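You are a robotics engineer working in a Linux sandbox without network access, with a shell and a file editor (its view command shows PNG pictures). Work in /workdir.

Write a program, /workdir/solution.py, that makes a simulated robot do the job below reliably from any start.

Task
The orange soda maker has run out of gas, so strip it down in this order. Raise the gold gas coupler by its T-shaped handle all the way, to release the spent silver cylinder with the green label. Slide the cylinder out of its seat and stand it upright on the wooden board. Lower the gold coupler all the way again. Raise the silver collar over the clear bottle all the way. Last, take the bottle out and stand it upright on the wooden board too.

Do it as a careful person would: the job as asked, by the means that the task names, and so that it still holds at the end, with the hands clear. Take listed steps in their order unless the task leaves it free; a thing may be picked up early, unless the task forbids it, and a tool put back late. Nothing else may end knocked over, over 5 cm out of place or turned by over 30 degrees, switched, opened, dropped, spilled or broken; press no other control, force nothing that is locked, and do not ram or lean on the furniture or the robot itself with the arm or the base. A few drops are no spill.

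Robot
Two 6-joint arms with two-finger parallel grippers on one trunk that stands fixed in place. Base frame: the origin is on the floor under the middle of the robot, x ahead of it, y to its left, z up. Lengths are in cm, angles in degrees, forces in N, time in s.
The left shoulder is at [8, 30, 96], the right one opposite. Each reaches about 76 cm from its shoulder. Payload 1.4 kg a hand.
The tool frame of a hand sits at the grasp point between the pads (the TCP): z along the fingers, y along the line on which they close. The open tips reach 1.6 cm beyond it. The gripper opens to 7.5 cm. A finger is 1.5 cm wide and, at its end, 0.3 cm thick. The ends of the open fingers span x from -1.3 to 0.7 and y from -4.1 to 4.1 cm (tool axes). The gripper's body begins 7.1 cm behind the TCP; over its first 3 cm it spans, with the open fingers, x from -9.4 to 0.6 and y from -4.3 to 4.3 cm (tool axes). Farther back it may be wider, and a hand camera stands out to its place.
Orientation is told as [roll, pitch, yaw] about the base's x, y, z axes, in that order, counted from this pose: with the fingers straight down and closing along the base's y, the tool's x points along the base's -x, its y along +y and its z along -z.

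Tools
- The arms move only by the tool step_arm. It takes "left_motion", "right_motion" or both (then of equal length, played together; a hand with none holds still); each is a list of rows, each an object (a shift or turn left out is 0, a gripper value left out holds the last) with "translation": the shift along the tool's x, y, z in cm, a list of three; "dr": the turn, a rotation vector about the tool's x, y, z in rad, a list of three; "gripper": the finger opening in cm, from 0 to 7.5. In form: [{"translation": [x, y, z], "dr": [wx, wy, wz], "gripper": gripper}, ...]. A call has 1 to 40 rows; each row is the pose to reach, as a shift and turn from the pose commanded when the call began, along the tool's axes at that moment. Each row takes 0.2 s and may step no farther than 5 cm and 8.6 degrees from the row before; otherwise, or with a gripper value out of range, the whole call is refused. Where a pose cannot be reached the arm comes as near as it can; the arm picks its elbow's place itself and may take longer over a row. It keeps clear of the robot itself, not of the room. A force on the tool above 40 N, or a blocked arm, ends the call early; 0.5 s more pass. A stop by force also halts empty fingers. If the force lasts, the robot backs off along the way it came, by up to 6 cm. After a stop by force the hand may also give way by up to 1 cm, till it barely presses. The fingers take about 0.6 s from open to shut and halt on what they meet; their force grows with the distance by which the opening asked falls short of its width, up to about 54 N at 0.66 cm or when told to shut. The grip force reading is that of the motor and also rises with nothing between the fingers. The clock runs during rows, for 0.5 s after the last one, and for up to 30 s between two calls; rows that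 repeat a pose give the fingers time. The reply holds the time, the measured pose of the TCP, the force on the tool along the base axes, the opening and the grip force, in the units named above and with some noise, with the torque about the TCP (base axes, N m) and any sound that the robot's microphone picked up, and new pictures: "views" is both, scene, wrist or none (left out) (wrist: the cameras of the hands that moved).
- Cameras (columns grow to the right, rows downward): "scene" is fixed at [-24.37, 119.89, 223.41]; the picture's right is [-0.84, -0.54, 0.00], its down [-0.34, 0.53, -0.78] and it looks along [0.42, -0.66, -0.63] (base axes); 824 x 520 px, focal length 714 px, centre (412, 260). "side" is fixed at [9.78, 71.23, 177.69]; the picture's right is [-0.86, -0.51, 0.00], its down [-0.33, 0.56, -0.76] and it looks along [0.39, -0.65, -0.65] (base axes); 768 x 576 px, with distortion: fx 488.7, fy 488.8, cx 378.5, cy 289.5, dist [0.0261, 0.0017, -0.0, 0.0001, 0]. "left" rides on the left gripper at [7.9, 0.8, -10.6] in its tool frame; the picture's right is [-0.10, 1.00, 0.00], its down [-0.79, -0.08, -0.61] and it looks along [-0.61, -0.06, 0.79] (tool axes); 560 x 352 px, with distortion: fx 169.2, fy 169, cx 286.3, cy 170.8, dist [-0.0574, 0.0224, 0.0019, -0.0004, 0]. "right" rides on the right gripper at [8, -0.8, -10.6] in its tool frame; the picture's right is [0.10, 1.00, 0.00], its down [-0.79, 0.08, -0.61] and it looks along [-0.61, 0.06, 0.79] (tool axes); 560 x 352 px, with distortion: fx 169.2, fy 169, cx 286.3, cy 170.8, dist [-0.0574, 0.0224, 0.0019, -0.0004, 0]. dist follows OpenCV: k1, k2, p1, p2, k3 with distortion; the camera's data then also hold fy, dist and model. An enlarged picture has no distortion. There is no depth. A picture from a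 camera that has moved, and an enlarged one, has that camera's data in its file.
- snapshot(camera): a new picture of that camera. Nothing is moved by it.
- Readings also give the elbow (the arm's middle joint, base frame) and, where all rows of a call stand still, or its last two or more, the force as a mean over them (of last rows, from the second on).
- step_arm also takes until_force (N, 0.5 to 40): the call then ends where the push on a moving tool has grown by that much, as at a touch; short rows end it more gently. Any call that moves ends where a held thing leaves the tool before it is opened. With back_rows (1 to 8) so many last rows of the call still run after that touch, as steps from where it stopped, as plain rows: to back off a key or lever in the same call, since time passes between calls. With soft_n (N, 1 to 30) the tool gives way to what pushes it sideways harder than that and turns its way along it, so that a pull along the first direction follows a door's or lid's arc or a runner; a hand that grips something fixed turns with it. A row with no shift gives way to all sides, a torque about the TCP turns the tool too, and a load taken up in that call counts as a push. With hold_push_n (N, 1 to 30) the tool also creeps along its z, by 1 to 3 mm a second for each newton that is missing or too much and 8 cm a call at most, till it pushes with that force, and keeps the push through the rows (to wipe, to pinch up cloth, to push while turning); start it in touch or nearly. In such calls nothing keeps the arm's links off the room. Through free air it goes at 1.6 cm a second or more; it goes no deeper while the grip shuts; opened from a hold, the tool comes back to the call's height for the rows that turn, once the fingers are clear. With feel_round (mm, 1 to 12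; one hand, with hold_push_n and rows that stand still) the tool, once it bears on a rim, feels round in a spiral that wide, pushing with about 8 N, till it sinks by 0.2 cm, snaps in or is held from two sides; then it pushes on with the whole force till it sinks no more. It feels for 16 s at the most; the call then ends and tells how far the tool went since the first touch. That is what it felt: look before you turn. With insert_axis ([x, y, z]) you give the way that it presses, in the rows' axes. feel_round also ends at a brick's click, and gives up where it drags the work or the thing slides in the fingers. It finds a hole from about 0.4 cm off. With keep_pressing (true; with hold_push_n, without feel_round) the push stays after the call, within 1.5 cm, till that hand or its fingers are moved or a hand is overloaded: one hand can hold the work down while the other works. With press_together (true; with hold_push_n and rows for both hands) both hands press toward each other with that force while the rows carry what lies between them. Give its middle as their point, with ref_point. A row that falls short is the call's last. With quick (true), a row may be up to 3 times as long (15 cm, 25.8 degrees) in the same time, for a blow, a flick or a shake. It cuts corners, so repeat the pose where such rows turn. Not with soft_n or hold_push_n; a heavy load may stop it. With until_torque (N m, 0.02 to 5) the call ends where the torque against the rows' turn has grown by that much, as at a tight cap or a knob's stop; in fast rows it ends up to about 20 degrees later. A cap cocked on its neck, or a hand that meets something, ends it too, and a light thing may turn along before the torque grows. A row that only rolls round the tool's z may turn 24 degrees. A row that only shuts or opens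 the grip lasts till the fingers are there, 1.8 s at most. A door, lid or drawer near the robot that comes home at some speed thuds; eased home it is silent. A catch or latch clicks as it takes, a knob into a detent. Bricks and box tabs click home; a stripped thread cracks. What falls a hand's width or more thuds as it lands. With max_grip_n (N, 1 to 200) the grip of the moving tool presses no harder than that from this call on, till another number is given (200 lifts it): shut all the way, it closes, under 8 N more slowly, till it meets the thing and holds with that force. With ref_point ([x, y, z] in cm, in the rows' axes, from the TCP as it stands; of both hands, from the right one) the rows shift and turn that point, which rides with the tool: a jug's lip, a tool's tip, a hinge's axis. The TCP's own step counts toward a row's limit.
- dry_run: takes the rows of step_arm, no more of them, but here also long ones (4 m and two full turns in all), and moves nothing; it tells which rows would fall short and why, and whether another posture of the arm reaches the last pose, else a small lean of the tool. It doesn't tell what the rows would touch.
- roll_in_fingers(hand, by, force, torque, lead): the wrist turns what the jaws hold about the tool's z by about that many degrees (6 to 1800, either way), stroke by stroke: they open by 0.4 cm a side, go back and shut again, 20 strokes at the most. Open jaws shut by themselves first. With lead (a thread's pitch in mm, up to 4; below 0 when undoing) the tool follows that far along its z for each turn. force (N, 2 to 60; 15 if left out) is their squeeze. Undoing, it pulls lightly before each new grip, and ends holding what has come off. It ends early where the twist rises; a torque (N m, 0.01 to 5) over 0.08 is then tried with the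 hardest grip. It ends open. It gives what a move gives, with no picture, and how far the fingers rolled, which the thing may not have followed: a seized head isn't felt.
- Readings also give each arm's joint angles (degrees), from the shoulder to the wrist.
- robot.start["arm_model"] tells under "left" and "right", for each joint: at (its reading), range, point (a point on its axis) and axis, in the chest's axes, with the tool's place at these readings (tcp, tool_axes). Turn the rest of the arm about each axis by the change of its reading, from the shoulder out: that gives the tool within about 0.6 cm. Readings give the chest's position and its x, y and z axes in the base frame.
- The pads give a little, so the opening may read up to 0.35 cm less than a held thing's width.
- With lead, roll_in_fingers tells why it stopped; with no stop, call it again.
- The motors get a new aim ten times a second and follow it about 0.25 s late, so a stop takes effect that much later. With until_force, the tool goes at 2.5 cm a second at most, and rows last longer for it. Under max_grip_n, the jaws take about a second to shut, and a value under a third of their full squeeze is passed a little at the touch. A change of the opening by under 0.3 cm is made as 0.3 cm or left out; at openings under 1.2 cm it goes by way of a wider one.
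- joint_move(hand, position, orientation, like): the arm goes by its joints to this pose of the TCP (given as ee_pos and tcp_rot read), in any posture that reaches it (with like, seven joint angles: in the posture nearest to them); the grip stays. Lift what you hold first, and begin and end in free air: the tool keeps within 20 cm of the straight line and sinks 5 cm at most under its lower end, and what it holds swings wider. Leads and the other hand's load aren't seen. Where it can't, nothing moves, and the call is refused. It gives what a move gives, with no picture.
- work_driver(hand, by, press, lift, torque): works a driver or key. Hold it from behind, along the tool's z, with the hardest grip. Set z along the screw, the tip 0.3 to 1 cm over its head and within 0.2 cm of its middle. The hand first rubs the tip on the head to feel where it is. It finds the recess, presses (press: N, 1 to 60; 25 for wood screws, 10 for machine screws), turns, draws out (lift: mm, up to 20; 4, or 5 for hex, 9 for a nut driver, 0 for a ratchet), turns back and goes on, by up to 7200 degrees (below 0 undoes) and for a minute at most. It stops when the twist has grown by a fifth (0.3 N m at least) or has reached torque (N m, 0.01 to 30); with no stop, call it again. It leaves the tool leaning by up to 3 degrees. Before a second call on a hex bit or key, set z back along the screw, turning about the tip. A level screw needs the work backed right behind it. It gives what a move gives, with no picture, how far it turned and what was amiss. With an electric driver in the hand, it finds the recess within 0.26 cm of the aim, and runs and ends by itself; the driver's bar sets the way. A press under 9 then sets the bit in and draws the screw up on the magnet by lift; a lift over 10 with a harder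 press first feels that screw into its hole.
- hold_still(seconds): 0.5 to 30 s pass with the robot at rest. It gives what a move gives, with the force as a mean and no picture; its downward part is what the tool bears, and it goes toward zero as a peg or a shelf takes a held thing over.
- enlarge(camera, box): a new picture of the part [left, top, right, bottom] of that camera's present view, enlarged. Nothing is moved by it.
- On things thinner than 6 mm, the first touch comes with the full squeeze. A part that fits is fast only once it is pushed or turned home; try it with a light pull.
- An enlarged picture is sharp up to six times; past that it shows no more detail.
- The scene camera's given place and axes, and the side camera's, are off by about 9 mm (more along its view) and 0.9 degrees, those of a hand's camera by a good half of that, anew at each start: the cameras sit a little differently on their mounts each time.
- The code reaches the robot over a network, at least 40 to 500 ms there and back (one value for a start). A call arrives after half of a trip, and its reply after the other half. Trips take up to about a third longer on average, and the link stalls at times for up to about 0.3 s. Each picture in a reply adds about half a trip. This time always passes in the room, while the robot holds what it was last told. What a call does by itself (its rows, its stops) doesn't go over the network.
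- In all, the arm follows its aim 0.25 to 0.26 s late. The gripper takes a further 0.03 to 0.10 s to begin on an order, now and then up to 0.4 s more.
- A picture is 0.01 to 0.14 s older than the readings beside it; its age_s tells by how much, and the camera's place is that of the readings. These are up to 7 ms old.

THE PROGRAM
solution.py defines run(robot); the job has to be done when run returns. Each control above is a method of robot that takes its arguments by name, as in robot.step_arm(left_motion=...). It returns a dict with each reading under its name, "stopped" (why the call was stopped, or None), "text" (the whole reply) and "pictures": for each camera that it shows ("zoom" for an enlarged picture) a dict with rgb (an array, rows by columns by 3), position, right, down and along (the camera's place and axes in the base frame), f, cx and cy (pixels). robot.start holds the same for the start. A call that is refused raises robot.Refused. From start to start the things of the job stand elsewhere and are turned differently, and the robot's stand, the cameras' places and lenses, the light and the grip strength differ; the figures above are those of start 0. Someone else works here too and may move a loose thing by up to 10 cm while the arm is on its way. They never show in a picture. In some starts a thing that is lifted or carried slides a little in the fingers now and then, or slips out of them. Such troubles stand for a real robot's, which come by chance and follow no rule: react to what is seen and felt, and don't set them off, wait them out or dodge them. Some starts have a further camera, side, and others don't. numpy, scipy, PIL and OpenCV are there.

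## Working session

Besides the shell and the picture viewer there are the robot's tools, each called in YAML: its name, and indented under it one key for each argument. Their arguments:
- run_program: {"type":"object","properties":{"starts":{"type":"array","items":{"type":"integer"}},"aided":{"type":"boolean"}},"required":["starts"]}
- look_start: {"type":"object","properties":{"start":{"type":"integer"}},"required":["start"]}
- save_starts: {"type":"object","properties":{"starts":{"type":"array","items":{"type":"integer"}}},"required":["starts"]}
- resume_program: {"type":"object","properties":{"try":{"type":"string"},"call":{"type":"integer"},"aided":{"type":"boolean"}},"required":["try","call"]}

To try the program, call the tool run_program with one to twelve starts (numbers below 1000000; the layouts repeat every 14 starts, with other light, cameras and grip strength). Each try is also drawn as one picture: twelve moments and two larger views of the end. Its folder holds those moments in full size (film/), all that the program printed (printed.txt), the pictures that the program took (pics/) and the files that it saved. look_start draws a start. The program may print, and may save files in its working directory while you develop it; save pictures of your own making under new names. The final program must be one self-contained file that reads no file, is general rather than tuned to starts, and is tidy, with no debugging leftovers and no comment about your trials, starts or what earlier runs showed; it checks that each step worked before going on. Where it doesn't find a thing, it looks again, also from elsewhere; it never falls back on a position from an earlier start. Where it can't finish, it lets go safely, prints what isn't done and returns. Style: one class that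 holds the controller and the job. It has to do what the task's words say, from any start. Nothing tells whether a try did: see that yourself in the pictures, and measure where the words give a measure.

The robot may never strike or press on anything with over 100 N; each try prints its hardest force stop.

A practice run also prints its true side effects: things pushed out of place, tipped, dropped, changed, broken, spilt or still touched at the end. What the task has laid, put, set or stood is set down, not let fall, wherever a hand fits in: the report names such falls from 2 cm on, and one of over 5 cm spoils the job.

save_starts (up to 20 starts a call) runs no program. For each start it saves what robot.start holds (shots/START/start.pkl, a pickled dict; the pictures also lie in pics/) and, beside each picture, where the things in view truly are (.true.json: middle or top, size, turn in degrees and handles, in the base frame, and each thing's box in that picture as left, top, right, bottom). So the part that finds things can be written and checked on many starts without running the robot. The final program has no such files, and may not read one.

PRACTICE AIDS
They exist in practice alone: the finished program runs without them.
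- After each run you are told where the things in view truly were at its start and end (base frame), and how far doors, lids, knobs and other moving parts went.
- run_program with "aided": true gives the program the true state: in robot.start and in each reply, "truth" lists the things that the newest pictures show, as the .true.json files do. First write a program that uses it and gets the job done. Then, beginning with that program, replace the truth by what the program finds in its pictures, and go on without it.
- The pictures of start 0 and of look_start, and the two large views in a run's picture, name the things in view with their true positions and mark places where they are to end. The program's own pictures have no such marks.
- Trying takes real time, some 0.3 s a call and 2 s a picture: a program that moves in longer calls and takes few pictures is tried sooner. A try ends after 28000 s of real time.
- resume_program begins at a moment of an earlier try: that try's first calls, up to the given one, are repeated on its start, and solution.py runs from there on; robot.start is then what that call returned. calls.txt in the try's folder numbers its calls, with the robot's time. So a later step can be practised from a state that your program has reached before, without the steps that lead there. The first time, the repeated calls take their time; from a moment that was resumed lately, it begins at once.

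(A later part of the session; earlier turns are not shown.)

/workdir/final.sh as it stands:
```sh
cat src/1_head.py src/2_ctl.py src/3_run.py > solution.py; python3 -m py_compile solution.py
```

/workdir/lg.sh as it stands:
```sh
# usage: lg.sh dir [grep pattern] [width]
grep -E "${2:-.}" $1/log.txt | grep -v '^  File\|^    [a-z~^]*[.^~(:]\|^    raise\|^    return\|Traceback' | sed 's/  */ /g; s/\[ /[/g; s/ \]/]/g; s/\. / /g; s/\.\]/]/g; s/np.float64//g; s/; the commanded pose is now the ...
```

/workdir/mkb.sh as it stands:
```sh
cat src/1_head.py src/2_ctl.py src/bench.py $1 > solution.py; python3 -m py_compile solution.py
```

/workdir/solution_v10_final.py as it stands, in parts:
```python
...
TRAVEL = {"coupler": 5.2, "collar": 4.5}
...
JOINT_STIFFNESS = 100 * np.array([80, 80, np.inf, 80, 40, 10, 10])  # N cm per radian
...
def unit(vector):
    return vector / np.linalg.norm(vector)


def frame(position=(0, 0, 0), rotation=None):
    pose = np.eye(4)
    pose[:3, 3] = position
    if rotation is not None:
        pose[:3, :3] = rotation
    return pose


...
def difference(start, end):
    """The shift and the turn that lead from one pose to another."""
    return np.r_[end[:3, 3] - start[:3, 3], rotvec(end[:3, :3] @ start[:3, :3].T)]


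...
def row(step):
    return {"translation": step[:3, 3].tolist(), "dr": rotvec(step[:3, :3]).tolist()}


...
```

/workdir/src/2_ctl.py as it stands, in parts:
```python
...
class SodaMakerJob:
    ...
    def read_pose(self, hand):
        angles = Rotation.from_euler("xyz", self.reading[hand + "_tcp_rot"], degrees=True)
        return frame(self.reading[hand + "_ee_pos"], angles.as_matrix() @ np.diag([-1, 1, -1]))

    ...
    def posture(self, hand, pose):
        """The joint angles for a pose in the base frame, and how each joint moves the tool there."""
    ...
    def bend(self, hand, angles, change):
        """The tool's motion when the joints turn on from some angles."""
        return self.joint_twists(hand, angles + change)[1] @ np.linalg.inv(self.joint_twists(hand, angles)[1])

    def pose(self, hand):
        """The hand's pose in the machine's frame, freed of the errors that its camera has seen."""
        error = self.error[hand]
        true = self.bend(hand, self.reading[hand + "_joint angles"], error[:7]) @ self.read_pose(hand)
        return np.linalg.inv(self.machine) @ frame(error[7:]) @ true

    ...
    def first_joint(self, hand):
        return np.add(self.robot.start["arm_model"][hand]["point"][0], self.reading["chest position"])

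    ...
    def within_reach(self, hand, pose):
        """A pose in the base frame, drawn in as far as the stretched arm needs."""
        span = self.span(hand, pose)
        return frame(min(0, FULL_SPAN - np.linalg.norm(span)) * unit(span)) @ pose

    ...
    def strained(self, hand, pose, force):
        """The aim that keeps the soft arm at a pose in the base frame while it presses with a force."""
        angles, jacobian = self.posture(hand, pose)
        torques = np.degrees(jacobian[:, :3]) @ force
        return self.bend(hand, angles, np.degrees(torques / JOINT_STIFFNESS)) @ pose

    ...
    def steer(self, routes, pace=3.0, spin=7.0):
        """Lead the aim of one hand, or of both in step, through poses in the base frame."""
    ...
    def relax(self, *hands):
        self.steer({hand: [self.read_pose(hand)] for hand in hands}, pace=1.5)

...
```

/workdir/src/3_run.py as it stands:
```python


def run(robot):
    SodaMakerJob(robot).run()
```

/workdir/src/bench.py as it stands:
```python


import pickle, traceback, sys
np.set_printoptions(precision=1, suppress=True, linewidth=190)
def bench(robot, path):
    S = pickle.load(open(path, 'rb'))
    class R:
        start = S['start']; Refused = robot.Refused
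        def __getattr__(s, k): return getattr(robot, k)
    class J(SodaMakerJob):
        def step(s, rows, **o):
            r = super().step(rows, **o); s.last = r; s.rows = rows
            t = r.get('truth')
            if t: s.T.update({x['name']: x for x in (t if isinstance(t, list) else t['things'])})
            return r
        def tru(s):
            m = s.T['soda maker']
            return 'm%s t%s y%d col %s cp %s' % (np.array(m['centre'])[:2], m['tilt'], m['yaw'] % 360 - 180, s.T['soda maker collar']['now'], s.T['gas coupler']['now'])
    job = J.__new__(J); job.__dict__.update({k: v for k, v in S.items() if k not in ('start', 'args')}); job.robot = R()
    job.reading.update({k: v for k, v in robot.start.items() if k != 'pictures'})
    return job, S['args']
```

resume_program:
  try: "061_start2010"
  call: 146
  aided: true

```text
start 2010: the program ran to its end; ended at 331 s after 22 calls; force stops 0; side effects: soda maker is still touched; soda collar is still touched; picture: runs/063_start2010/film.png
truly, at the start (base frame, cm): gas coupler middle [60.7, -22.5, 121.3], slid to -0.0 (shut 0.0, open 5.2); gas cylinder middle [63.0, -22.5, 106.2], turned 180.0 degrees; wooden board middle [60.6, 20.7, 92.1], turned -90.0 degrees; soda maker collar middle [63.0, -6.6, 116.6], slid to 4.5 (shut 0.0, open 4.5); soda bottle middle [63.0, -7.8, 103.8], turned 180.0 degrees; milk jug middle [65.3, 47.1, 96.0], turned -80.0 degrees; dish cloth middle [58.2, -58.2, 91.1], its own corners [[48.8, -48.4, 91.1], [48.3, -67.1, 91.1], [67.1, -67.7, 91.1], [67.6, -49.1, 91.1]], 100% lying open; cutlery drawer middle [70.7, 18.0, 77.1], slid to 0.0 (shut 0.0, open 41.0); soda maker middle [63.0, -14.0, 109.5], turned 180.0 degrees; candle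 drawer middle [70.4, -47.0, 76.9], slid to 0.0 (shut 0.0, open 41.0); ice drawer middle [73.0, -48.0, 95.5], slid to 0.0 (shut 0.0, open 14.0); ice button middle [67.5, -42.0, 113.0], slid to -0.0 (shut 0.0, open 0.2); wrapping drawer middle [70.7, 18.0, 61.2], slid to 0.0 (shut 0.0, open 41.0)
truly, at the end (base frame, cm): gas coupler middle [61.3, -21.3, 121.4], slid to -0.0 (shut 0.0, open 5.2); gas cylinder middle [66.1, 23.5, 106.8], turned -169.0 degrees; wooden board middle [60.6, 20.7, 92.1], turned -90.0 degrees; soda maker collar middle [65.5, -5.7, 116.9], slid to 4.37 (shut 0.0, open 4.5); soda bottle middle [65.2, -6.9, 104.0], turned 173.0 degrees; soda maker middle [64.5, -13.1, 109.6], turned 173.0 degrees; fizz button middle [65.4, -8.2, 128.4], slid to -0.0 (shut 0.0, open 0.2); old filter cartridge middle [83.1, -13.0, 116.9], turned -90.0 degrees; water filter middle [83.6, -13.0, 106.0], turned -90.0 degrees; ice button middle [67.5, -42.0, 113.0], slid to -0.0 (shut 0.0, open 0.2); new filter cartridge middle [89.0, -0.5, 96.7], turned -90.0 degrees; water jug middle [90.6, 6.2, 98.5], turned -70.0 degrees; ice drawer middle [73.0, -48.0, 95.5], slid to 0.0 (shut 0.0, open 14.0); ice maker middle [84.0, -48.0, 104.5], turned -90.0 degrees; candle drawer middle [70.4, -47.0, 76.9], slid to 0.0 (shut 0.0, open 41.0); cutlery drawer middle [70.7, 18.0, 77.1], slid to 0.0 (shut 0.0, open 41.0)
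truly, parts that move: gas coupler slides from 0 (shut) to 52 (open) mm: -0 at the start, -0 to -0 on the way, -0 at the end; soda maker collar slides from 0 (shut) to 45 (open) mm: 45 at the start, 43.7 to 45 on the way, 43.7 at the end; cutlery drawer slides from 0 (shut) to 410 (open) mm: 0 at the start, 0 to 0 on the way, 0 at the end; candle drawer slides from 0 (shut) to 410 (open) mm: 0 at the start, 0 to 0 on the way, 0 at the end; ice drawer slides from 0 (shut) to 140 (open) mm: 0 at the start, 0 to 0 on the way, 0 at the end; ice button slides from 0 (shut) to 2 (open) mm: -0 at the start, -0 to -0 on the way, -0 at the end; wrapping drawer slides from 0 (shut) to 410 (open) mm: 0 at the start, 0 to 0 on the way, 0 at the end; fizz button slides from 0 (shut) to 2 (open) mm: -0 at the start, -0 to -0 on the way, -0 at the end
[[-148.0, 173.0], [-88.0, 118.0], [0.0, 0.0], [2.0, 175.0], [-88.0, 88.0], [2.0, 178.0], [-118.0, 118.0]]
F18 b1.0 s1.0 top 20.0/28 whole q-q0 [-0.4 -0.3  0.  -0.6  1.9  0.5 -0.7] m[ 64.3 -14. ] t0 y-9 col 4.45 cp -0.0
F18 b1.7 s1.0 top 21.5/31 whole q-q0 [-0.4 -0.4  0.  -0.1  0.9  0.6 -0.4] m[ 64.4 -13.9] t0 y-9 col 4.45 cp -0.0
F21 b1.0 s1.0 top 23.4/32 whole q-q0 [-0.5 -0.6  0.   0.2  1.3  0.7 -0.6] m[ 64.4 -13.8] t0 y-9 col 4.44 cp -0.0
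F21 b1.5 s1.0 top 24.6/35 whole q-q0 [-0.5 -0.6  0.  -0.2  2.2  0.7 -0.8] m[ 64.4 -13.8] t0 y-9 col 4.43 cp -0.0
F18 b2.4 s1.0 top 23.0/35 whole q-q0 [-0.5 -0.6  0.   0.   1.4  0.6 -0.5] m[ 64.4 -13.8] t0 y-9 col 4.42 cp -0.0
F21 b2.0 s1.0 top 25.8/38 whole q-q0 [-0.5 -0.5  0.  -0.5  2.2  0.7 -0.7] m[ 64.4 -13.8] t0 y-9 col 4.41 cp -0.0
F24 b1.0 s0.5 top 24.7/33 whole q-q0 [-0.5 -0.8  0.  -0.3  2.5  0.6 -0.7] m[ 64.4 -13.8] t0 y-9 col 4.39 cp -0.0
F24 b1.5 s0.5 top 26.2/37 row 9 (left hand): the arm was blocke of 16 lag 25.6 rot 39 dq [ -3.1 -10.    0.   -7.  -18.    5.   -4.3] q-q0 [-0.5 -1.3  0.  -1.5  6.4  0.8 -1.6] m[ 64.3 -13.5] t1 y-8 col 4.39 cp -0.0
F27 b1.0 s0.5 top 27.8/37 row 8 (left hand): the arm was blocke of 16 lag 27.0 rot 38 dq [ -3.3  -9.3   0.  -12.3 -12.    5.2  -5.4] q-q0 [-0.8 -3.4  0.   3.   3.1  1.3 -1.2] m[ 64.2 -13.1] t0 y-7 col 4.38 cp -0.0
F27 b1.4 s0.5 top 29.1/40 row 8 (left hand): the arm was blocke of 16 lag 28.2 rot 41 dq [ -3.1  -9.1   0.  -13.2 -14.3   5.1  -5.7] q-q0 [-1.  -3.9  0.   4.1  2.   1.4 -0.8] m[ 64.4 -12.7] t0 y-7 col 4.38 cp -0.0
F30 b1.0 s0.3 top 30.4/40 row 10 (left hand): the arm was block of 20 lag 29.6 rot 42 dq [ -2.  -11.9   0.  -11.  -14.4   2.9  -6.2] q-q0 [-0.8 -2.2  0.   0.5  4.7  1.  -1.2] m[ 64.5 -13.1] t1 y-7 col 4.37 cp -0.0
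```

```bash
cd /workdir && sh final.sh
```

```text
(no output)
```

```bash
cd /workdir && cat >> src/bench.py <<'EOF'

def play(J, aims, quick=False):
    rows = {h: [row(np.linalg.inv(J.aim[h]) @ J.within_reach(h, p)) for p in aims[h]] for h in aims}
    r = J.step(rows, **({'quick': True} if quick else {}))
    for h in aims: J.aim[h] = J.read_pose(h) if r['stopped'] else J.within_reach(h, aims[h][-1])
    return (r['stopped'] or 'whole').replace('stopped in ', '').replace(' hand): the', '').replace('arm was ', '')[:26]
def trial(J, F, sL, H, sH, quick=False, hold=2, n=2, radial=0.0, sense=1, rows=None):
    J.relax('left', 'right')
    base = {h: J.read_pose(h) for h in J.SIDE}; out = []
    lever = J.pose('left')[:3, 3] - [-2.5, -2.5, 0]; pull = J.machine[:3, :3] @ (lever / lever[2])
    rad = unit((base['left'][:3, 3] - J.first_joint('left')) * [1, 1, 0])
    fl, fh = sense * F * (pull * [sL, sL, 1] + radial * rad), -H * (pull * [sH, sH, 1] + radial * rad)
    c0, m0 = J.T['soda maker collar']['now'], np.array(J.T['soda maker']['centre'])[:2]
    for _ in range(n):
        J.steer({h: [base[h]] for h in base})
        legs = [difference(base[h], J.strained(h, base[h], f)) for h, f in (('left', fl), ('right', fh))]
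        k = rows or 1 + int(max(max(np.linalg.norm(d[:3]) / 4.7, np.degrees(np.linalg.norm(d[3:])) / 8.2) for d in legs) / (3 if quick else 1))
        up = np.arange(1, k + 1) / k; s = [*up, *[1] * hold, *up[::-1][1:], 0]
        why = play(J, {'left': [J.strained('left', base['left'], a * fl) for a in s], 'right': [J.strained('right', base['right'], a * fh) for a in s]}, quick)
        out.append('%s col %.2f t%s' % (why, c0 - J.T['soda maker collar']['now'], J.T['soda maker']['tilt']))
    J.relax('left', 'right')
    print('F%d sL%.1f H%d sH%.1f r%.1f %s k%d lags %.0f %.0f |' % (sense * F, sL, H, sH, radial, 'Q' if quick else '', k, *[np.linalg.norm(d[:3]) for d in legs]), ' | '.join(out), '| dm', np.array(J.T['soda maker']['centre'])[:2] - m0, J.tru(), 'w%.2f' % J.reading['left_grip_width'])
def lower(J):
    for F in (20, 26, 30):
        if J.T['soda maker collar']['now'] < 3.3: trial(J, F, 0.3, 2, 0, n=1, sense=-1)
EOF
cat > e1.py <<'EOF'
def run(robot):
    J, args = bench(robot, '/workdir/runs/061_start2010/state146.pkl')
    for a in [(31, .6, 31, .3), (31, 1, 31, .3), (31, 1, 28, 1), (31, .3, 31, .3), (31, .6, 28, .6, False, 2, 2, .4), (34, .6, 30, .6, True, 1), (38, .6, 32, .6, True, 1), (38, 1, 32, 1, True, 1)]:
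        trial(J, *a); lower(J)
EOF
sh mkb.sh e1.py
```

```text
(no output)
```

resume_program:
  try: "061_start2010"
  call: 146
  aided: true

```text
start 2010: the program ran to its end; ended at 344 s after 48 calls; force stops 8, the hardest at 40 N; side effects: soda maker is still touched; soda collar is still touched; soda bottle is still touched; picture: runs/064_start2010/film.png
truly, at the start (base frame, cm): gas coupler middle [60.7, -22.5, 121.3], slid to -0.0 (shut 0.0, open 5.2); gas cylinder middle [63.0, -22.5, 106.2], turned 180.0 degrees; wooden board middle [60.6, 20.7, 92.1], turned -90.0 degrees; soda maker collar middle [63.0, -6.6, 116.6], slid to 4.5 (shut 0.0, open 4.5); soda bottle middle [63.0, -7.8, 103.8], turned 180.0 degrees; milk jug middle [65.3, 47.1, 96.0], turned -80.0 degrees; dish cloth middle [58.2, -58.2, 91.1], its own corners [[48.8, -48.4, 91.1], [48.3, -67.1, 91.1], [67.1, -67.7, 91.1], [67.6, -49.1, 91.1]], 100% lying open; cutlery drawer middle [70.7, 18.0, 77.1], slid to 0.0 (shut 0.0, open 41.0); soda maker middle [63.0, -14.0, 109.5], turned 180.0 degrees; candle drawer middle [70.4, -47.0, 76.9], slid to 0.0 (shut 0.0, open 41.0); ice drawer middle [73.0, -48.0, 95.5], slid to 0.0 (shut 0.0, open 14.0); ice button middle [67.5, -42.0, 113.0], slid to -0.0 (shut 0.0, open 0.2); wrapping drawer middle [70.7, 18.0, 61.2], slid to 0.0 (shut 0.0, open 41.0)
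truly, at the end (base frame, cm): gas coupler middle [59.8, -21.9, 121.5], slid to -0.0 (shut 0.0, open 5.2); gas cylinder middle [66.1, 23.5, 106.8], turned -169.0 degrees; wooden board middle [60.6, 20.7, 92.1], turned -90.0 degrees; soda maker collar middle [62.3, -5.5, 119.0], slid to 4.32 (shut 0.0, open 4.5); soda bottle middle [61.6, -6.3, 105.8], turned -175.0 degrees; soda maker middle [62.2, -12.1, 110.8], turned 179.0 degrees; fizz button middle [62.2, -9.3, 130.1], slid to -0.0 (shut 0.0, open 0.2); old filter cartridge middle [83.0, -13.0, 116.9], turned -90.0 degrees; water filter middle [83.5, -13.0, 106.0], turned -90.0 degrees; ice button middle [67.5, -42.0, 113.0], slid to -0.0 (shut 0.0, open 0.2); new filter cartridge middle [89.0, -0.5, 96.7], turned -90.0 degrees; water jug middle [90.6, 6.2, 98.5], turned -70.0 degrees; ice drawer middle [73.0, -48.0, 95.5], slid to 0.0 (shut 0.0, open 14.0); ice maker middle [84.0, -48.0, 104.5], turned -90.0 degrees; cutlery drawer middle [70.7, 18.0, 77.1], slid to 0.0 (shut 0.0, open 41.0)
truly, parts that move: gas coupler slides from 0 (shut) to 52 (open) mm: -0 at the start, -0 to -0 on the way, -0 at the end; soda maker collar slides from 0 (shut) to 45 (open) mm: 45 at the start, 43.2 to 45 on the way, 43.2 at the end; cutlery drawer slides from 0 (shut) to 410 (open) mm: 0 at the start, 0 to 0 on the way, 0 at the end; candle drawer slides from 0 (shut) to 410 (open) mm: 0 at the start, 0 to 0 on the way, 0 at the end; ice drawer slides from 0 (shut) to 140 (open) mm: 0 at the start, 0 to 0 on the way, 0 at the end; ice button slides from 0 (shut) to 2 (open) mm: -0 at the start, -0 to -0 on the way, -0 at the end; wrapping drawer slides from 0 (shut) to 410 (open) mm: 0 at the start, 0 to 0 on the way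, 0 at the end; fizz button slides from 0 (shut) to 2 (open) mm: -0 at the start, -0 to -0 on the way, -0 at the end
F31 sL0.6 H31 sH0.3 r0.0  k7 lags 32 23 | row 8 (left blocked; the c col 0.07 t0 | row 8 (left blocked; the c col 0.08 t1 | dm [0.3 1.2] m[ 64.6 -12.9] t1 y-7 col 4.38 cp -0.0 w1.22
F31 sL1.0 H31 sH0.3 r0.0  k8 lags 34 23 | row 8 (left force on the t col 0.00 t1 | row 9 (left blocked; the c col 0.01 t1 | dm [0.  1.2] m[ 64.6 -11.7] t2 y-5 col 4.37 cp -0.0 w1.22
F31 sL1.0 H28 sH1.0 r0.0  k8 lags 34 24 | row 8 (left force on the t col 0.01 t1 | row 8 (left blocked; the c col 0.01 t2 | dm [-0.1 -0.4] m[ 64.9 -12.8] t2 y-6 col 4.36 cp -0.0 w1.22
F31 sL0.3 H31 sH0.3 r0.0  k7 lags 30 23 | row 8 (left blocked; the c col 0.01 t3 | row 7 (left force on the t col 0.01 t3 | dm [-1.   0.1] m[ 64.  -12.6] t3 y-4 col 4.34 cp -0.0 w1.22
F31 sL0.6 H28 sH0.6 r0.4  k7 lags 29 21 | row 8 (left blocked; the c col 0.00 t5 | row 9 (left blocked; the c col 0.01 t5 | dm [-1.   0.6] m[ 63.2 -11.9] t5 y-2 col 4.33 cp -0.0 w1.22
F34 sL0.6 H30 sH0.6 r0.0 Q k3 lags 32 23 | row 5 (left blocked; the c col 0.00 t8 | row 4 (left force on the t col 0.01 t8 | dm [-0.9  0. ] m[ 62.3 -11.8] t7 y0 col 4.32 cp -0.0 w1.16
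F38 sL0.6 H32 sH0.6 r0.0 Q k3 lags 35 24 | row 4 (left force on the t col 0.00 t7 | row 4 (left force on the t col 0.00 t7 | dm [-0.4 -0.5] m[ 62.4 -12.5] t7 y-1 col 4.32 cp -0.0 w1.16
F38 sL1.0 H32 sH1.0 r0.0 Q k3 lags 36 25 | row 4 (left force on the t col 0.00 t7 | row 4 (left force on the t col 0.00 t7 | dm [-0.4  1. ] m[ 62.2 -12.1] t7 y-1 col 4.32 cp -0.0 w1.16
```

```bash
cd /workdir && sh final.sh
```

```text
(no output)
```

```bash
cd /workdir && cat >> src/bench.py <<'EOF'

def wrenched(J, hand, pose, force, torque):
    angles, jac = J.posture(hand, pose)
    return J.bend(hand, angles, np.degrees((np.degrees(jac[:, :3]) @ force + np.degrees(jac[:, 3:]) @ torque) / JOINT_STIFFNESS)) @ pose
def trial2(J, F, sL, H, sH, M, ML=0, hold=2, n=2, sense=1, name='collar', quick=False):
    key = 'soda maker collar' if name == 'collar' else 'gas coupler'; hand, helper = ('left', 'right') if name == 'collar' else ('right', 'left')
    height = lambda: (4.5 - J.T[key]['now']) if name == 'collar' else J.T[key]['now']
    if not hasattr(J, 'base0'):
        J.base0 = {h: J.read_pose(h) for h in J.SIDE}; J.h0 = height(); J.m00 = np.array(J.T['soda maker']['centre'])[:2]
        lever = J.pose(hand)[:3, 3] - [-2.5, -2.5, 0]; J.pull = J.machine[:3, :3] @ (lever / lever[2])
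    pull = J.pull; axis = -J.SIDE[hand] * J.machine[:3, 0]; out = []
    fl, fh = sense * F * pull * [sL, sL, 1], -H * pull * [sH, sH, 1]
    c0 = height()
    for _ in range(n):
        base = dict(J.base0, **{hand: frame((height() - J.h0) * Z) @ J.base0[hand]})
        J.steer({h: [base[h]] for h in base})
        W = {hand: (fl, ML * axis), helper: (fh, M * axis)}
        legs = [difference(base[h], wrenched(J, h, base[h], *W[h])) for h in W]
        k = 1 + int(max(max(np.linalg.norm(d[:3]) / 4.7, np.degrees(np.linalg.norm(d[3:])) / 8.2) for d in legs) / (3 if quick else 1))
        up = np.arange(1, k + 1) / k; s = [*up, *[1] * hold, *up[::-1][1:], 0]
        why = play(J, {h: [wrenched(J, h, base[h], a * W[h][0], a * W[h][1]) for a in s] for h in W}, quick)
        out.append('%s %.2f t%s' % (why.replace('; the c', ''), height() - c0, J.T['soda maker']['tilt']))
        if height() > TRAVEL[name] - .1: break
    J.steer({h: [dict(J.base0, **{hand: frame((height() - J.h0) * Z) @ J.base0[hand]})[h]] for h in J.SIDE})
    print('F%d sL%.1f H%d sH%.1f M%d/%d k%d lags %.0f %.0f |' % (sense * F, sL, H, sH, M, ML, k, *[np.linalg.norm(d[:3]) for d in legs]), ' | '.join(out), '| dm', np.array(J.T['soda maker']['centre'])[:2] - J.m00, J.tru()[14:], 'w%.2f %.2f' % (J.reading['left_grip_width'], J.reading['right_grip_width']))
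def lower2(J):
    for F in (18, 22, 26, 30):
        if J.T['soda maker collar']['now'] < 3.0: trial2(J, F, 0.3, 4, 0, 0, n=1, sense=-1)
EOF
cat > e1.py <<'EOF'
def run(robot):
    J, args = bench(robot, '/workdir/runs/061_start2010/state146.pkl')
    for a in [(24, .7, 26, .7, 150), (24, .5, 28, .5, 250), (27, .7, 28, .7, 200), (27, .5, 30, .5, 300), (30, .7, 30, .7, 250), (30, .5, 30, .5, 300, 80), (33, .7, 30, .7, 300, 80)]:
        trial2(J, *a); lower2(J)
EOF
sh mkb.sh e1.py
```

```text
(no output)
```

resume_program:
  try: "061_start2010"
  call: 146
  aided: true

```text
start 2010: the program ran to its end; ended at 335 s after 35 calls; force stops 1, the hardest at 40 N; side effects: soda maker is still touched; soda collar is still touched; picture: runs/065_start2010/film.png
truly, at the start (base frame, cm): gas coupler middle [60.7, -22.5, 121.3], slid to -0.0 (shut 0.0, open 5.2); gas cylinder middle [63.0, -22.5, 106.2], turned 180.0 degrees; wooden board middle [60.6, 20.7, 92.1], turned -90.0 degrees; soda maker collar middle [63.0, -6.6, 116.6], slid to 4.5 (shut 0.0, open 4.5); soda bottle middle [63.0, -7.8, 103.8], turned 180.0 degrees; milk jug middle [65.3, 47.1, 96.0], turned -80.0 degrees; dish cloth middle [58.2, -58.2, 91.1], its own corners [[48.8, -48.4, 91.1], [48.3, -67.1, 91.1], [67.1, -67.7, 91.1], [67.6, -49.1, 91.1]], 100% lying open; cutlery drawer middle [70.7, 18.0, 77.1], slid to 0.0 (shut 0.0, open 41.0); soda maker middle [63.0, -14.0, 109.5], turned 180.0 degrees; candle drawer middle [70.4, -47.0, 76.9], slid to 0.0 (shut 0.0, open 41.0); ice drawer middle [73.0, -48.0, 95.5], slid to 0.0 (shut 0.0, open 14.0); ice button middle [67.5, -42.0, 113.0], slid to -0.0 (shut 0.0, open 0.2); wrapping drawer middle [70.7, 18.0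, 61.2], slid to 0.0 (shut 0.0, open 41.0)
truly, at the end (base frame, cm): gas coupler middle [61.5, -21.6, 121.3], slid to -0.0 (shut 0.0, open 5.2); gas cylinder middle [66.1, 23.5, 106.8], turned -169.0 degrees; wooden board middle [60.6, 20.7, 92.1], turned -90.0 degrees; soda maker collar middle [66.0, -6.2, 116.8], slid to 4.39 (shut 0.0, open 4.5); soda bottle middle [65.7, -7.4, 103.9], turned 172.0 degrees; soda maker middle [64.9, -13.6, 109.6], turned 172.0 degrees; fizz button middle [65.8, -8.6, 128.3], slid to -0.0 (shut 0.0, open 0.2); old filter cartridge middle [83.1, -13.0, 116.9], turned -90.0 degrees; water filter middle [83.6, -13.0, 106.0], turned -90.0 degrees; ice button middle [67.5, -42.0, 113.0], slid to -0.0 (shut 0.0, open 0.2); new filter cartridge middle [89.0, -0.5, 96.7], turned -90.0 degrees; water jug middle [90.6, 6.2, 98.5], turned -70.0 degrees; ice drawer middle [73.0, -48.0, 95.5], slid to 0.0 (shut 0.0, open 14.0); ice maker middle [84.0, -48.0, 104.5], turned -90.0 degrees; candle drawer middle [70.4, -47.0, 76.9], slid to 0.0 (shut 0.0, open 41.0); cutlery drawer middle [70.7, 18.0, 77.1], slid to 0.0 (shut 0.0, open 41.0)
truly, parts that move: gas coupler slides from 0 (shut) to 52 (open) mm: -0 at the start, -0 to -0 on the way, -0 at the end; soda maker collar slides from 0 (shut) to 45 (open) mm: 45 at the start, 43.9 to 45 on the way, 43.9 at the end; cutlery drawer slides from 0 (shut) to 410 (open) mm: 0 at the start, 0 to 0 on the way, 0 at the end; candle drawer slides from 0 (shut) to 410 (open) mm: 0 at the start, 0 to 0 on the way, 0 at the end; ice drawer slides from 0 (shut) to 140 (open) mm: 0 at the start, 0 to 0 on the way, 0 at the end; ice button slides from 0 (shut) to 2 (open) mm: -0 at the start, -0 to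 -0 on the way, -0 at the end; wrapping drawer slides from 0 (shut) to 410 (open) mm: 0 at the start, 0 to 0 on the way, 0 at the end; fizz button slides from 0 (shut) to 2 (open) mm: -0 at the start, -0 to -0 on the way, -0 at the end
F24 sL0.7 H26 sH0.7 M150/0 k6 lags 25 21 | row 9 (left blocked 0.00 t0 | row 8 (left blocked 0.01 t0 | dm [0.4 0.7]  t1 y-9 col 4.45 cp -0.0 w1.16 5.28
F24 sL0.5 H28 sH0.5 M250/0 k6 lags 25 23 | row 9 (left blocked 0.00 t0 | row 8 (left blocked 0.01 t0 | dm [0.3 0.6]  t1 y-9 col 4.44 cp -0.0 w1.16 5.31
F27 sL0.7 H28 sH0.7 M200/0 k7 lags 28 23 | row 8 (left blocked 0.00 t0 | row 9 (left blocked 0.01 t0 | dm [0.6 0.8]  t1 y-8 col 4.43 cp -0.0 w1.16 5.28
F27 sL0.5 H30 sH0.5 M300/0 k7 lags 28 25 | row 9 (left blocked 0.00 t0 | row 9 (left blocked 0.01 t0 | dm [0.7 1.1] 1 y-8 col 4.42 cp -0.0 w1.16 5.28
F30 sL0.7 H30 sH0.7 M250/0 k7 lags 32 25 | row 8 (left blocked 0.01 t0 | row 8 (left blocked 0.01 t1 | dm [1.  0.9]  t2 y-8 col 4.41 cp -0.0 w1.16 5.28
F30 sL0.5 H30 sH0.5 M300/80 k7 lags 31 25 | row 8 (left blocked 0.01 t1 | row 8 (left blocked 0.01 t0 | dm [0.6 0.8]  t1 y-8 col 4.4 cp -0.0 w1.16 5.28
F33 sL0.7 H30 sH0.7 M300/80 k8 lags 35 25 | row 8 (left force on the t 0.01 t1 | row 8 (left blocked 0.01 t0 | dm [0.6 0.5]  t0 y-8 col 4.39 cp -0.0 w1.16 5.31
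```

```bash
cd /workdir && sh final.sh
```

```text
(no output)
```

```bash
cd /workdir && f() { sh lg.sh $1 . 200 | awk '/drive left collar/{f=1} /done drive/{if(f)print; f=0} f' | grep -v ' r n' | sed 's/ cp.*col \([0-9]\)/ col \1/; s/cyl.*//; s/stopped in//; s/(left hand): the arm was//; s/lag.*F\[/F[/; s/ [0-9]*s l / /; s/(left hand): the force.*|/force |/' ; }; f runs/061_start2010 | awk 'NR<=14 || NR>26' | head -64; echo; f runs/061_start1026 | tail -14
```

```text
>> drive left collar 4.5 right @146
147 n12 [0.3 13.3 25.4] [-51 1 90] F[5 -3 0] w1.19 | m[64.3 -14.1]t0 y-9 col 4.46 
148 n11 [0.3 13.2 25.4] [-51 1 90] F[3 -3 0] w1.19 | m[64.4 -14.1]t0 y-9 col 4.45 
149 n11 [0.4 13.3 25.4] [-51 1 90] F[-3 0 -3] w1.19 | m[64.4 -14.1]t0 y-9 col 4.45 
150 n11 [0.4 13.4 25.4] [-51 1 90] F[7 -3 0] w1.19 | m[64.4 -14]t0 y-9 col 4.44 
151 n19 [0.4 13.5 25.4] [-51 1 90] F[10 -5 -1] w1.19 | m[64.5 -14]t0 y-9 col 4.43 
152 n19 [0.4 13.6 25.4] [-51 1 90] F[7 -4 1] w1.16 | m[64.6 -13.8]t0 y-9 col 4.41 
153 n19 [-0.4 14.1 26] [-50 4 89] F[-12 3 -11] w1.29 !!  row 10  blocked | m[64.2 -13.3]t1 y-7 col 3.97 
154 n20 [-1 14.6 26.6] [-50 4 90] F[-17 6 -11] w1.32 !!  row 10  blocked | m[64.1 -12.7]t1 y-6 col 3.46 
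155 n20 [-1.3 14.7 26.8] [-50 5 90] F[-14 5 -10] w1.29 !!  row 10  blocked | m[64 -12.6]t1 y-5 col 3.42 
156 n20 [-0.6 14.8 26.8] [-51 5 89] F[-5 0 -4] w1.25 !!  row 9  blocked | m[64.6 -12.6]t2 y-6 col 3.41 
157 n27 [-0.8 14.8 26.9] [-51 4 90] F[-10 2 -7] w1.25 !!  row 10  blocked | m[64.5 -12.5]t1 y-5 col 3.4 
158 n27 [-1.2 14.8 26.9] [-50 4 90] F[-11 3 -10] w1.29 !!  row 10  blocked | m[64.4 -12.4]t1 y-5 col 3.4 
159 n27 [-1.4 14.8 27.1] [-50 5 90] F[-14 4 -10] w1.29 !!  row 10  blocked | m[64.3 -12.3]t2 y-4 col 3.39 
172 n1 [-0.6 14.2 27.3] [-52 4 90] F[-12 5 -7] w1.22 | m[64.8 -13]t2 y-6 col 3.31 
 done drive False {'coupler': 0.0, 'collar': (2.0)} {'coupler': 21.0, 'collar': 27.0} | m[64.8 -13]t2 y-6 col 3.31 
>> drive left collar 4.5 right @209
210 n20 [-0.7 14.4 26.6] [-50 4 89] F[-19 6 -11] w1.29 !!  row 10  blocked | m[64.6 -11.7]t1 y-3 col 3.16 
211 n20 [-1.5 14.8 27.6] [-50 4 89] F[-21 8 -13] w1.32 !!  row 10  blocked | m[64.1 -11.3]t1 y-2 col 2.24 
212 n20 [-0.3 14.7 28.1] [-51 4 90] F[-5 1 -3] w1.25 !!  row 9  blocked | m[65.1 -11.3]t2 y-3 col 2.23 
213 n27 [-1.1 14.8 27.8] [-50 4 90] F[-14 4 -9] w1.29 !!  row 9  blocked | m[64.6 -11.2]t1 y-2 col 2.23 
214 n28 [-1.4 14.9 28] [-50 5 90] F[-15 4 -12] w1.29 !!  row 11  blocked | m[64.5 -11]t1 y-2 col 2.22 
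215 n28 [-1.2 14.8 28.3] [-50 5 90] F[-11 2 -9] w1.29 !!  row 11  blocked | m[64.7 -11]t2 y-2 col 2.21 
216 n28 [-1.7 14.9 28.2] [-50 5 90] F[-17 6 -13] w1.29 !!  row 11  blocked | m[64.4 -10.9]t2 y-1 col 2.2 
217 n28 [-1.4 14.8 28.9] [-50 5 90] F[-12 3 -10] w1.29 !!  row 11  blocked | m[64.6 -10.9]t2 y-1 col 1.68 
218 n28 [-1.7 14.9 28.8] [-50 5 90] F[-20 6 -14] w1.29 !!  row 11  blocked | m[64.4 -10.9]t2 y-1 col 1.67 
219 n28 [-1 14.6 28.9] [-51 5 90] F[-7 1 -7] w1.25 !!  row 11  blocked | m[64.9 -11.2]t2 y-2 col 1.67 
220 n28 [-1.1 14.8 28.8] [-51 5 90] F[-7 2 -6] w1.25 !!  row 11  blocked | m[64.9 -11]t2 y-2 col 1.66 
221 n28 [-1.9 14.9 28.7] [-50 5 90] F[-23 8 -14] w1.29 !!  row 11  blocked | m[64.2 -10.9]t2 y-1 col 1.65 
222 n28 [-0.8 14.6 28.7] [-52 5 90] F[-17 6 -11] w1.29 !!  row 11  blocked | m[64.9 -11.3]t2 y-2 col 1.64 
223 n28 [-1.7 14.9 28.6] [-50 4 90] F[-17 6 -13] w1.29 !!  row 11  blocked | m[64.5 -11]t1 y-1 col 1.64 
224 n28 [-1.4 14.9 28.8] [-50 5 90] F[-22 8 -14] w1.29 !!  row 11  blocked | m[64.6 -11]t2 y-1 col 1.63 
225 n28 [-0.8 14.3 29] [-52 5 90] F[-6 1 -5] w1.25 !!  row 11  blocked | m[65.1 -11.4]t3 y-2 col 1.62 
226 n28 [-1.4 14.6 28.8] [-51 4 90] F[-12 3 -9] w1.29 !!  row 11  blocked | m[64.7 -11.2]t2 y-2 col 1.62 
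227 n28 [-1.4 14.8 28.7] [-51 4 90] F[-10 3 -10] w1.25 !!  row 11  blocked | m[64.8 -11]t2 y-2 col 1.61 
228 n28 [-1.8 14.8 29.1] [-50 5 90] F[-12 3 -10] w1.29 !!  row 11  blocked | m[64.5 -10.9]t2 y-1 col 1.33 
229 n28 [-2.2 15.1 29.2] [-50 5 90] F[-18 7 -14] w1.32 !!  row 11  blocked | m[64.2 -10.7]t2 y0 col 1.14 
230 n28 [-1.3 14.8 29.6] [-51 5 90] F[-8 2 -7] w1.29 !!  row 11  blocked | m[64.9 -10.9]t3 y-2 col 1.03 
231 n28 [-2 14.8 29.5] [-51 5 90] F[-17 6 -13] w1.29 !!  row 11  blocked | m[64.4 -10.9]t2 y-1 col 1.03 
232 n28 [-1.6 14.9 29.6] [-51 5 90] F[-9 2 -8] w1.29 !!  row 11  blocked | m[64.9 -10.8]t2 y-1 col 1.02 
233 n28 [-1.7 14.8 29.5] [-51 5 90] F[-8 2 -7] w1.29 !!  row 11  blocked | m[64.7 -11]t2 y-1 col 1.01 
234 n1 [-1.6 14.5 29.4] [-51 5 90] F[2 0 -1] w1.29 | m[64.8 -11]t2 y-1 col 1.01 
235 n1 [-1.5 14.5 29.4] [-51 5 90] F[-6 3 -6] w1.29 | m[64.8 -11]t2 y-1 col 1.0 
 done drive True {'coupler': 0.0, 'collar': (4.21)} {'coupler': 21.0, 'collar': 36.0} | m[64.8 -11]t2 y-1 col 1.0 
>> drive left collar 4.5 right @271
272 n27 [-0.5 14.4 28.8] [-50 4 89] F[-6 2 -6] w1.25 !!  row 10  blocked | m[64.4 -10]t1 y0 col 0.98 
273 n27 [-1.4 14.7 29.1] [-49 3 90] F[-11 3 -12] w1.25 !!  row 10  blocked | m[63.8 -9.7]t0 y1 col 0.64 
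274 n27 [-1 15.1 29.8] [-49 5 90] F[-22 9 -13] w1.35 !!  row 11  blocked | m[64.1 -9.4]t1 y1 cp -0.0 col -0.0 
275 n27 [-0.5 14.6 30.2] [-50 6 90] F[-6 0 -6] w1.35 !!  row 11  blocked | m[64.5 -9.7]t1 y0 cp -0.0 col -0.0 
276 n28 [-1 14.9 29.9] [-50 5 90] F[-9 2 -10] w1.32 !!  row 11  blocked | m[64.2 -9.5]t1 y1 cp -0.0 col -0.0 
277 n27 [-1.7 15.4 29.8] [-49 5 90] F[-17 6 -14] w1.35 !!  row 10  blocked | m[63.8 -9.1]t0 y2 col 0.01 
278 n28 [-0.9 15 30.2] [-50 6 90] F[-13 6 -11] w1.35 !!  row 11  blocked | m[64.4 -9.3]t1 y1 cp -0.0 col -0.0 
279 n27 [-1.3 15.2 29.9] [-50 5 90] F[-14 4 -12] w1.32 !!  row 10  blocked | m[64.2 -9.2]t1 y1 cp -0.0 col -0.0 
280 n1 [-0.8 14.9 29.9] [-50 5 90] F[1 0 -2] w1.29 | m[64.5 -9.3]t1 y1 cp -0.0 col -0.0 
281 n1 [-0.8 14.9 29.9] [-50 5 90] F[-9 4 -8] w1.29 | m[64.5 -9.3]t1 y1 cp -0.0 col -0.0 
 done drive True {'coupler': 0.0, 'collar': (4.6)} {'coupler': 21.0, 'collar': 36.0} | m[64.5 -9.3]t1 y1 cp -0.0 col -0.0 

183 n20 [-0.7 15.5 28.9] [-58 4 89] F[-8 0 -6] w1.28 !!  row 9  blocked | m[67.5 -3.3]t1 y-2 col 1.2 
184 n1 [-0.5 15.3 28.8] [-58 4 89] F[0 0 -2] w1.25 | m[67.6 -3.3]t1 y-2 col 1.2 
185 n1 [-0.4 15.3 28.8] [-58 4 89] F[-12 3 -8] w1.25 | m[67.7 -3.3]t1 y-2 col 1.2 
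 done drive True {'coupler': 0.0, 'collar': (3.74)} {'coupler': 24.0, 'collar': 33.0} | m[67.7 -3.3]t1 y-2 col 1.2 
>> drive left collar 4.5 right @223
224 n20 [-0.7 14.8 29.9] [-56 4 89] F[-15 1 -10] w1.28 !!  row 10  blocked | m[67.3 -1.5]t1 y1 col 0.0 
225 n20 [-1.3 15.1 29.9] [-56 4 89] F[-19 2 -13] w1.31 !!  row 10  blocked | m[66.9 -1.3]t0 y2 cp -0.0 col -0.0 
226 n21 [-1 15.3 30.4] [-56 4 89] F[-11 0 -6] w1.28 !!  row 11  blocked | m[67.1 -0.8]t2 y2 cp -0.0 col -0.0 
227 n21 [-1.4 15 30.4] [-56 4 90] F[-17 2 -12] w1.28 !!  row 10  blocked | m[66.9 -1.1]t2 y2 cp -0.0 col -0.0 
228 n21 [-0.9 14.9 30.7] [-57 4 89] F[-8 0 -6] w1.25 !!  row 10  blocked | m[67.3 -1.1]t2 y2 cp -0.0 col -0.0 
229 n21 [-1.1 15 30.7] [-58 4 89] F[-8 0 -6] w1.25 !!  row 10  blocked | m[67.2 -1.1]t2 y3 cp -0.0 col -0.0 
230 n1 [-0.8 14.6 30.6] [-58 4 89] F[1 0 0] w1.22 | m[67.4 -1.2]t2 y3 cp -0.0 col -0.0 
231 n1 [-0.7 14.6 30.6] [-58 4 89] F[-9 2 -7] w1.22 | m[67.4 -1.2]t2 y3 cp -0.0 col -0.0 
 done drive True {'coupler': 0.0, 'collar': (5.32)} {'coupler': 24.0, 'collar': 33.0} | m[67.4 -1.2]t2 y3 cp -0.0 col -0.0 
```

```bash
cd /workdir && cmp solution.py solution_v10_final.py && echo same && wc -l solution.py src/*.py && ls && cat final.sh mk.sh mkb.sh
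```

```text
same
  1251 solution.py
   488 src/1_head.py
   471 src/1_head_v5.py
   471 src/1_head_v6.py
   475 src/1_head_v7.py
   484 src/1_head_v8.py
   487 src/1_head_v9.py
   759 src/2_ctl.py
   159 src/2_ctl_old.py
   457 src/2_ctl_v2.py
   465 src/2_ctl_v3.py
   677 src/2_ctl_v4.py
   700 src/2_ctl_v5.py
   717 src/2_ctl_v6.py
   734 src/2_ctl_v7.py
   754 src/2_ctl_v8.py
   756 src/2_ctl_v9.py
     4 src/3_run.py
    74 src/bench.py
    98 src/dev.py
    18 src/exp1.py
    27 src/exp2.py
    31 src/exp3.py
    14 src/exp_base.py
 10571 total
__pycache__
a.png
b.png
base.py
boardtest.py
bt0.pkl
bt1.pkl
c.png
crop.py
e1.py
errs.pkl
exp1.py
fb.png
final.sh
fitfing.py
fitgeo.py
geo.pkl
geo.py
good_022.py
job.py
job_009.py
kin.py
layouts.pkl
lg.sh
log.txt
m0.png
m1.png
m2.png
m3.png
mk.sh
mkb.sh
mkexp.sh
mont.py
o1
o2
o3
o4
off.py
ov.py
pics
rep.py
runs
shots
showboard.py
solution.py
solution_v10_final.py
solution_v8_final.py
solution_v9_final.py
src
st1.py
st2.py
start0
start36.py
t1.py
t10.py
t11.py
t12.py
t13.py
t14.py
t15.py
t16.py
t17.py
t18.py
t19.py
t2.py
t20.py
t21.py
t22.py
t23.py
t24.py
t25.py
t26.py
t27.pkl
t27.py
t28.py
t29.py
t3.py
t30.py
t31.py
t32.py
t33.py
t34.pkl
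t34.py
t35.py
t36.py
t37.py
t38.py
t39.py
t4.py
t40.py
t41.py
t5.py
t6.py
t7.py
t8.py
t9.py
tab.py
cat src/1_head.py src/2_ctl.py src/3_run.py > solution.py; python3 -m py_compile solution.py
cat src/1_head.py src/2_ctl.py src/dev.py > solution.py; python3 -m py_compile solution.py
cat src/1_head.py src/2_ctl.py src/bench.py $1 > solution.py; python3 -m py_compile solution.py
```

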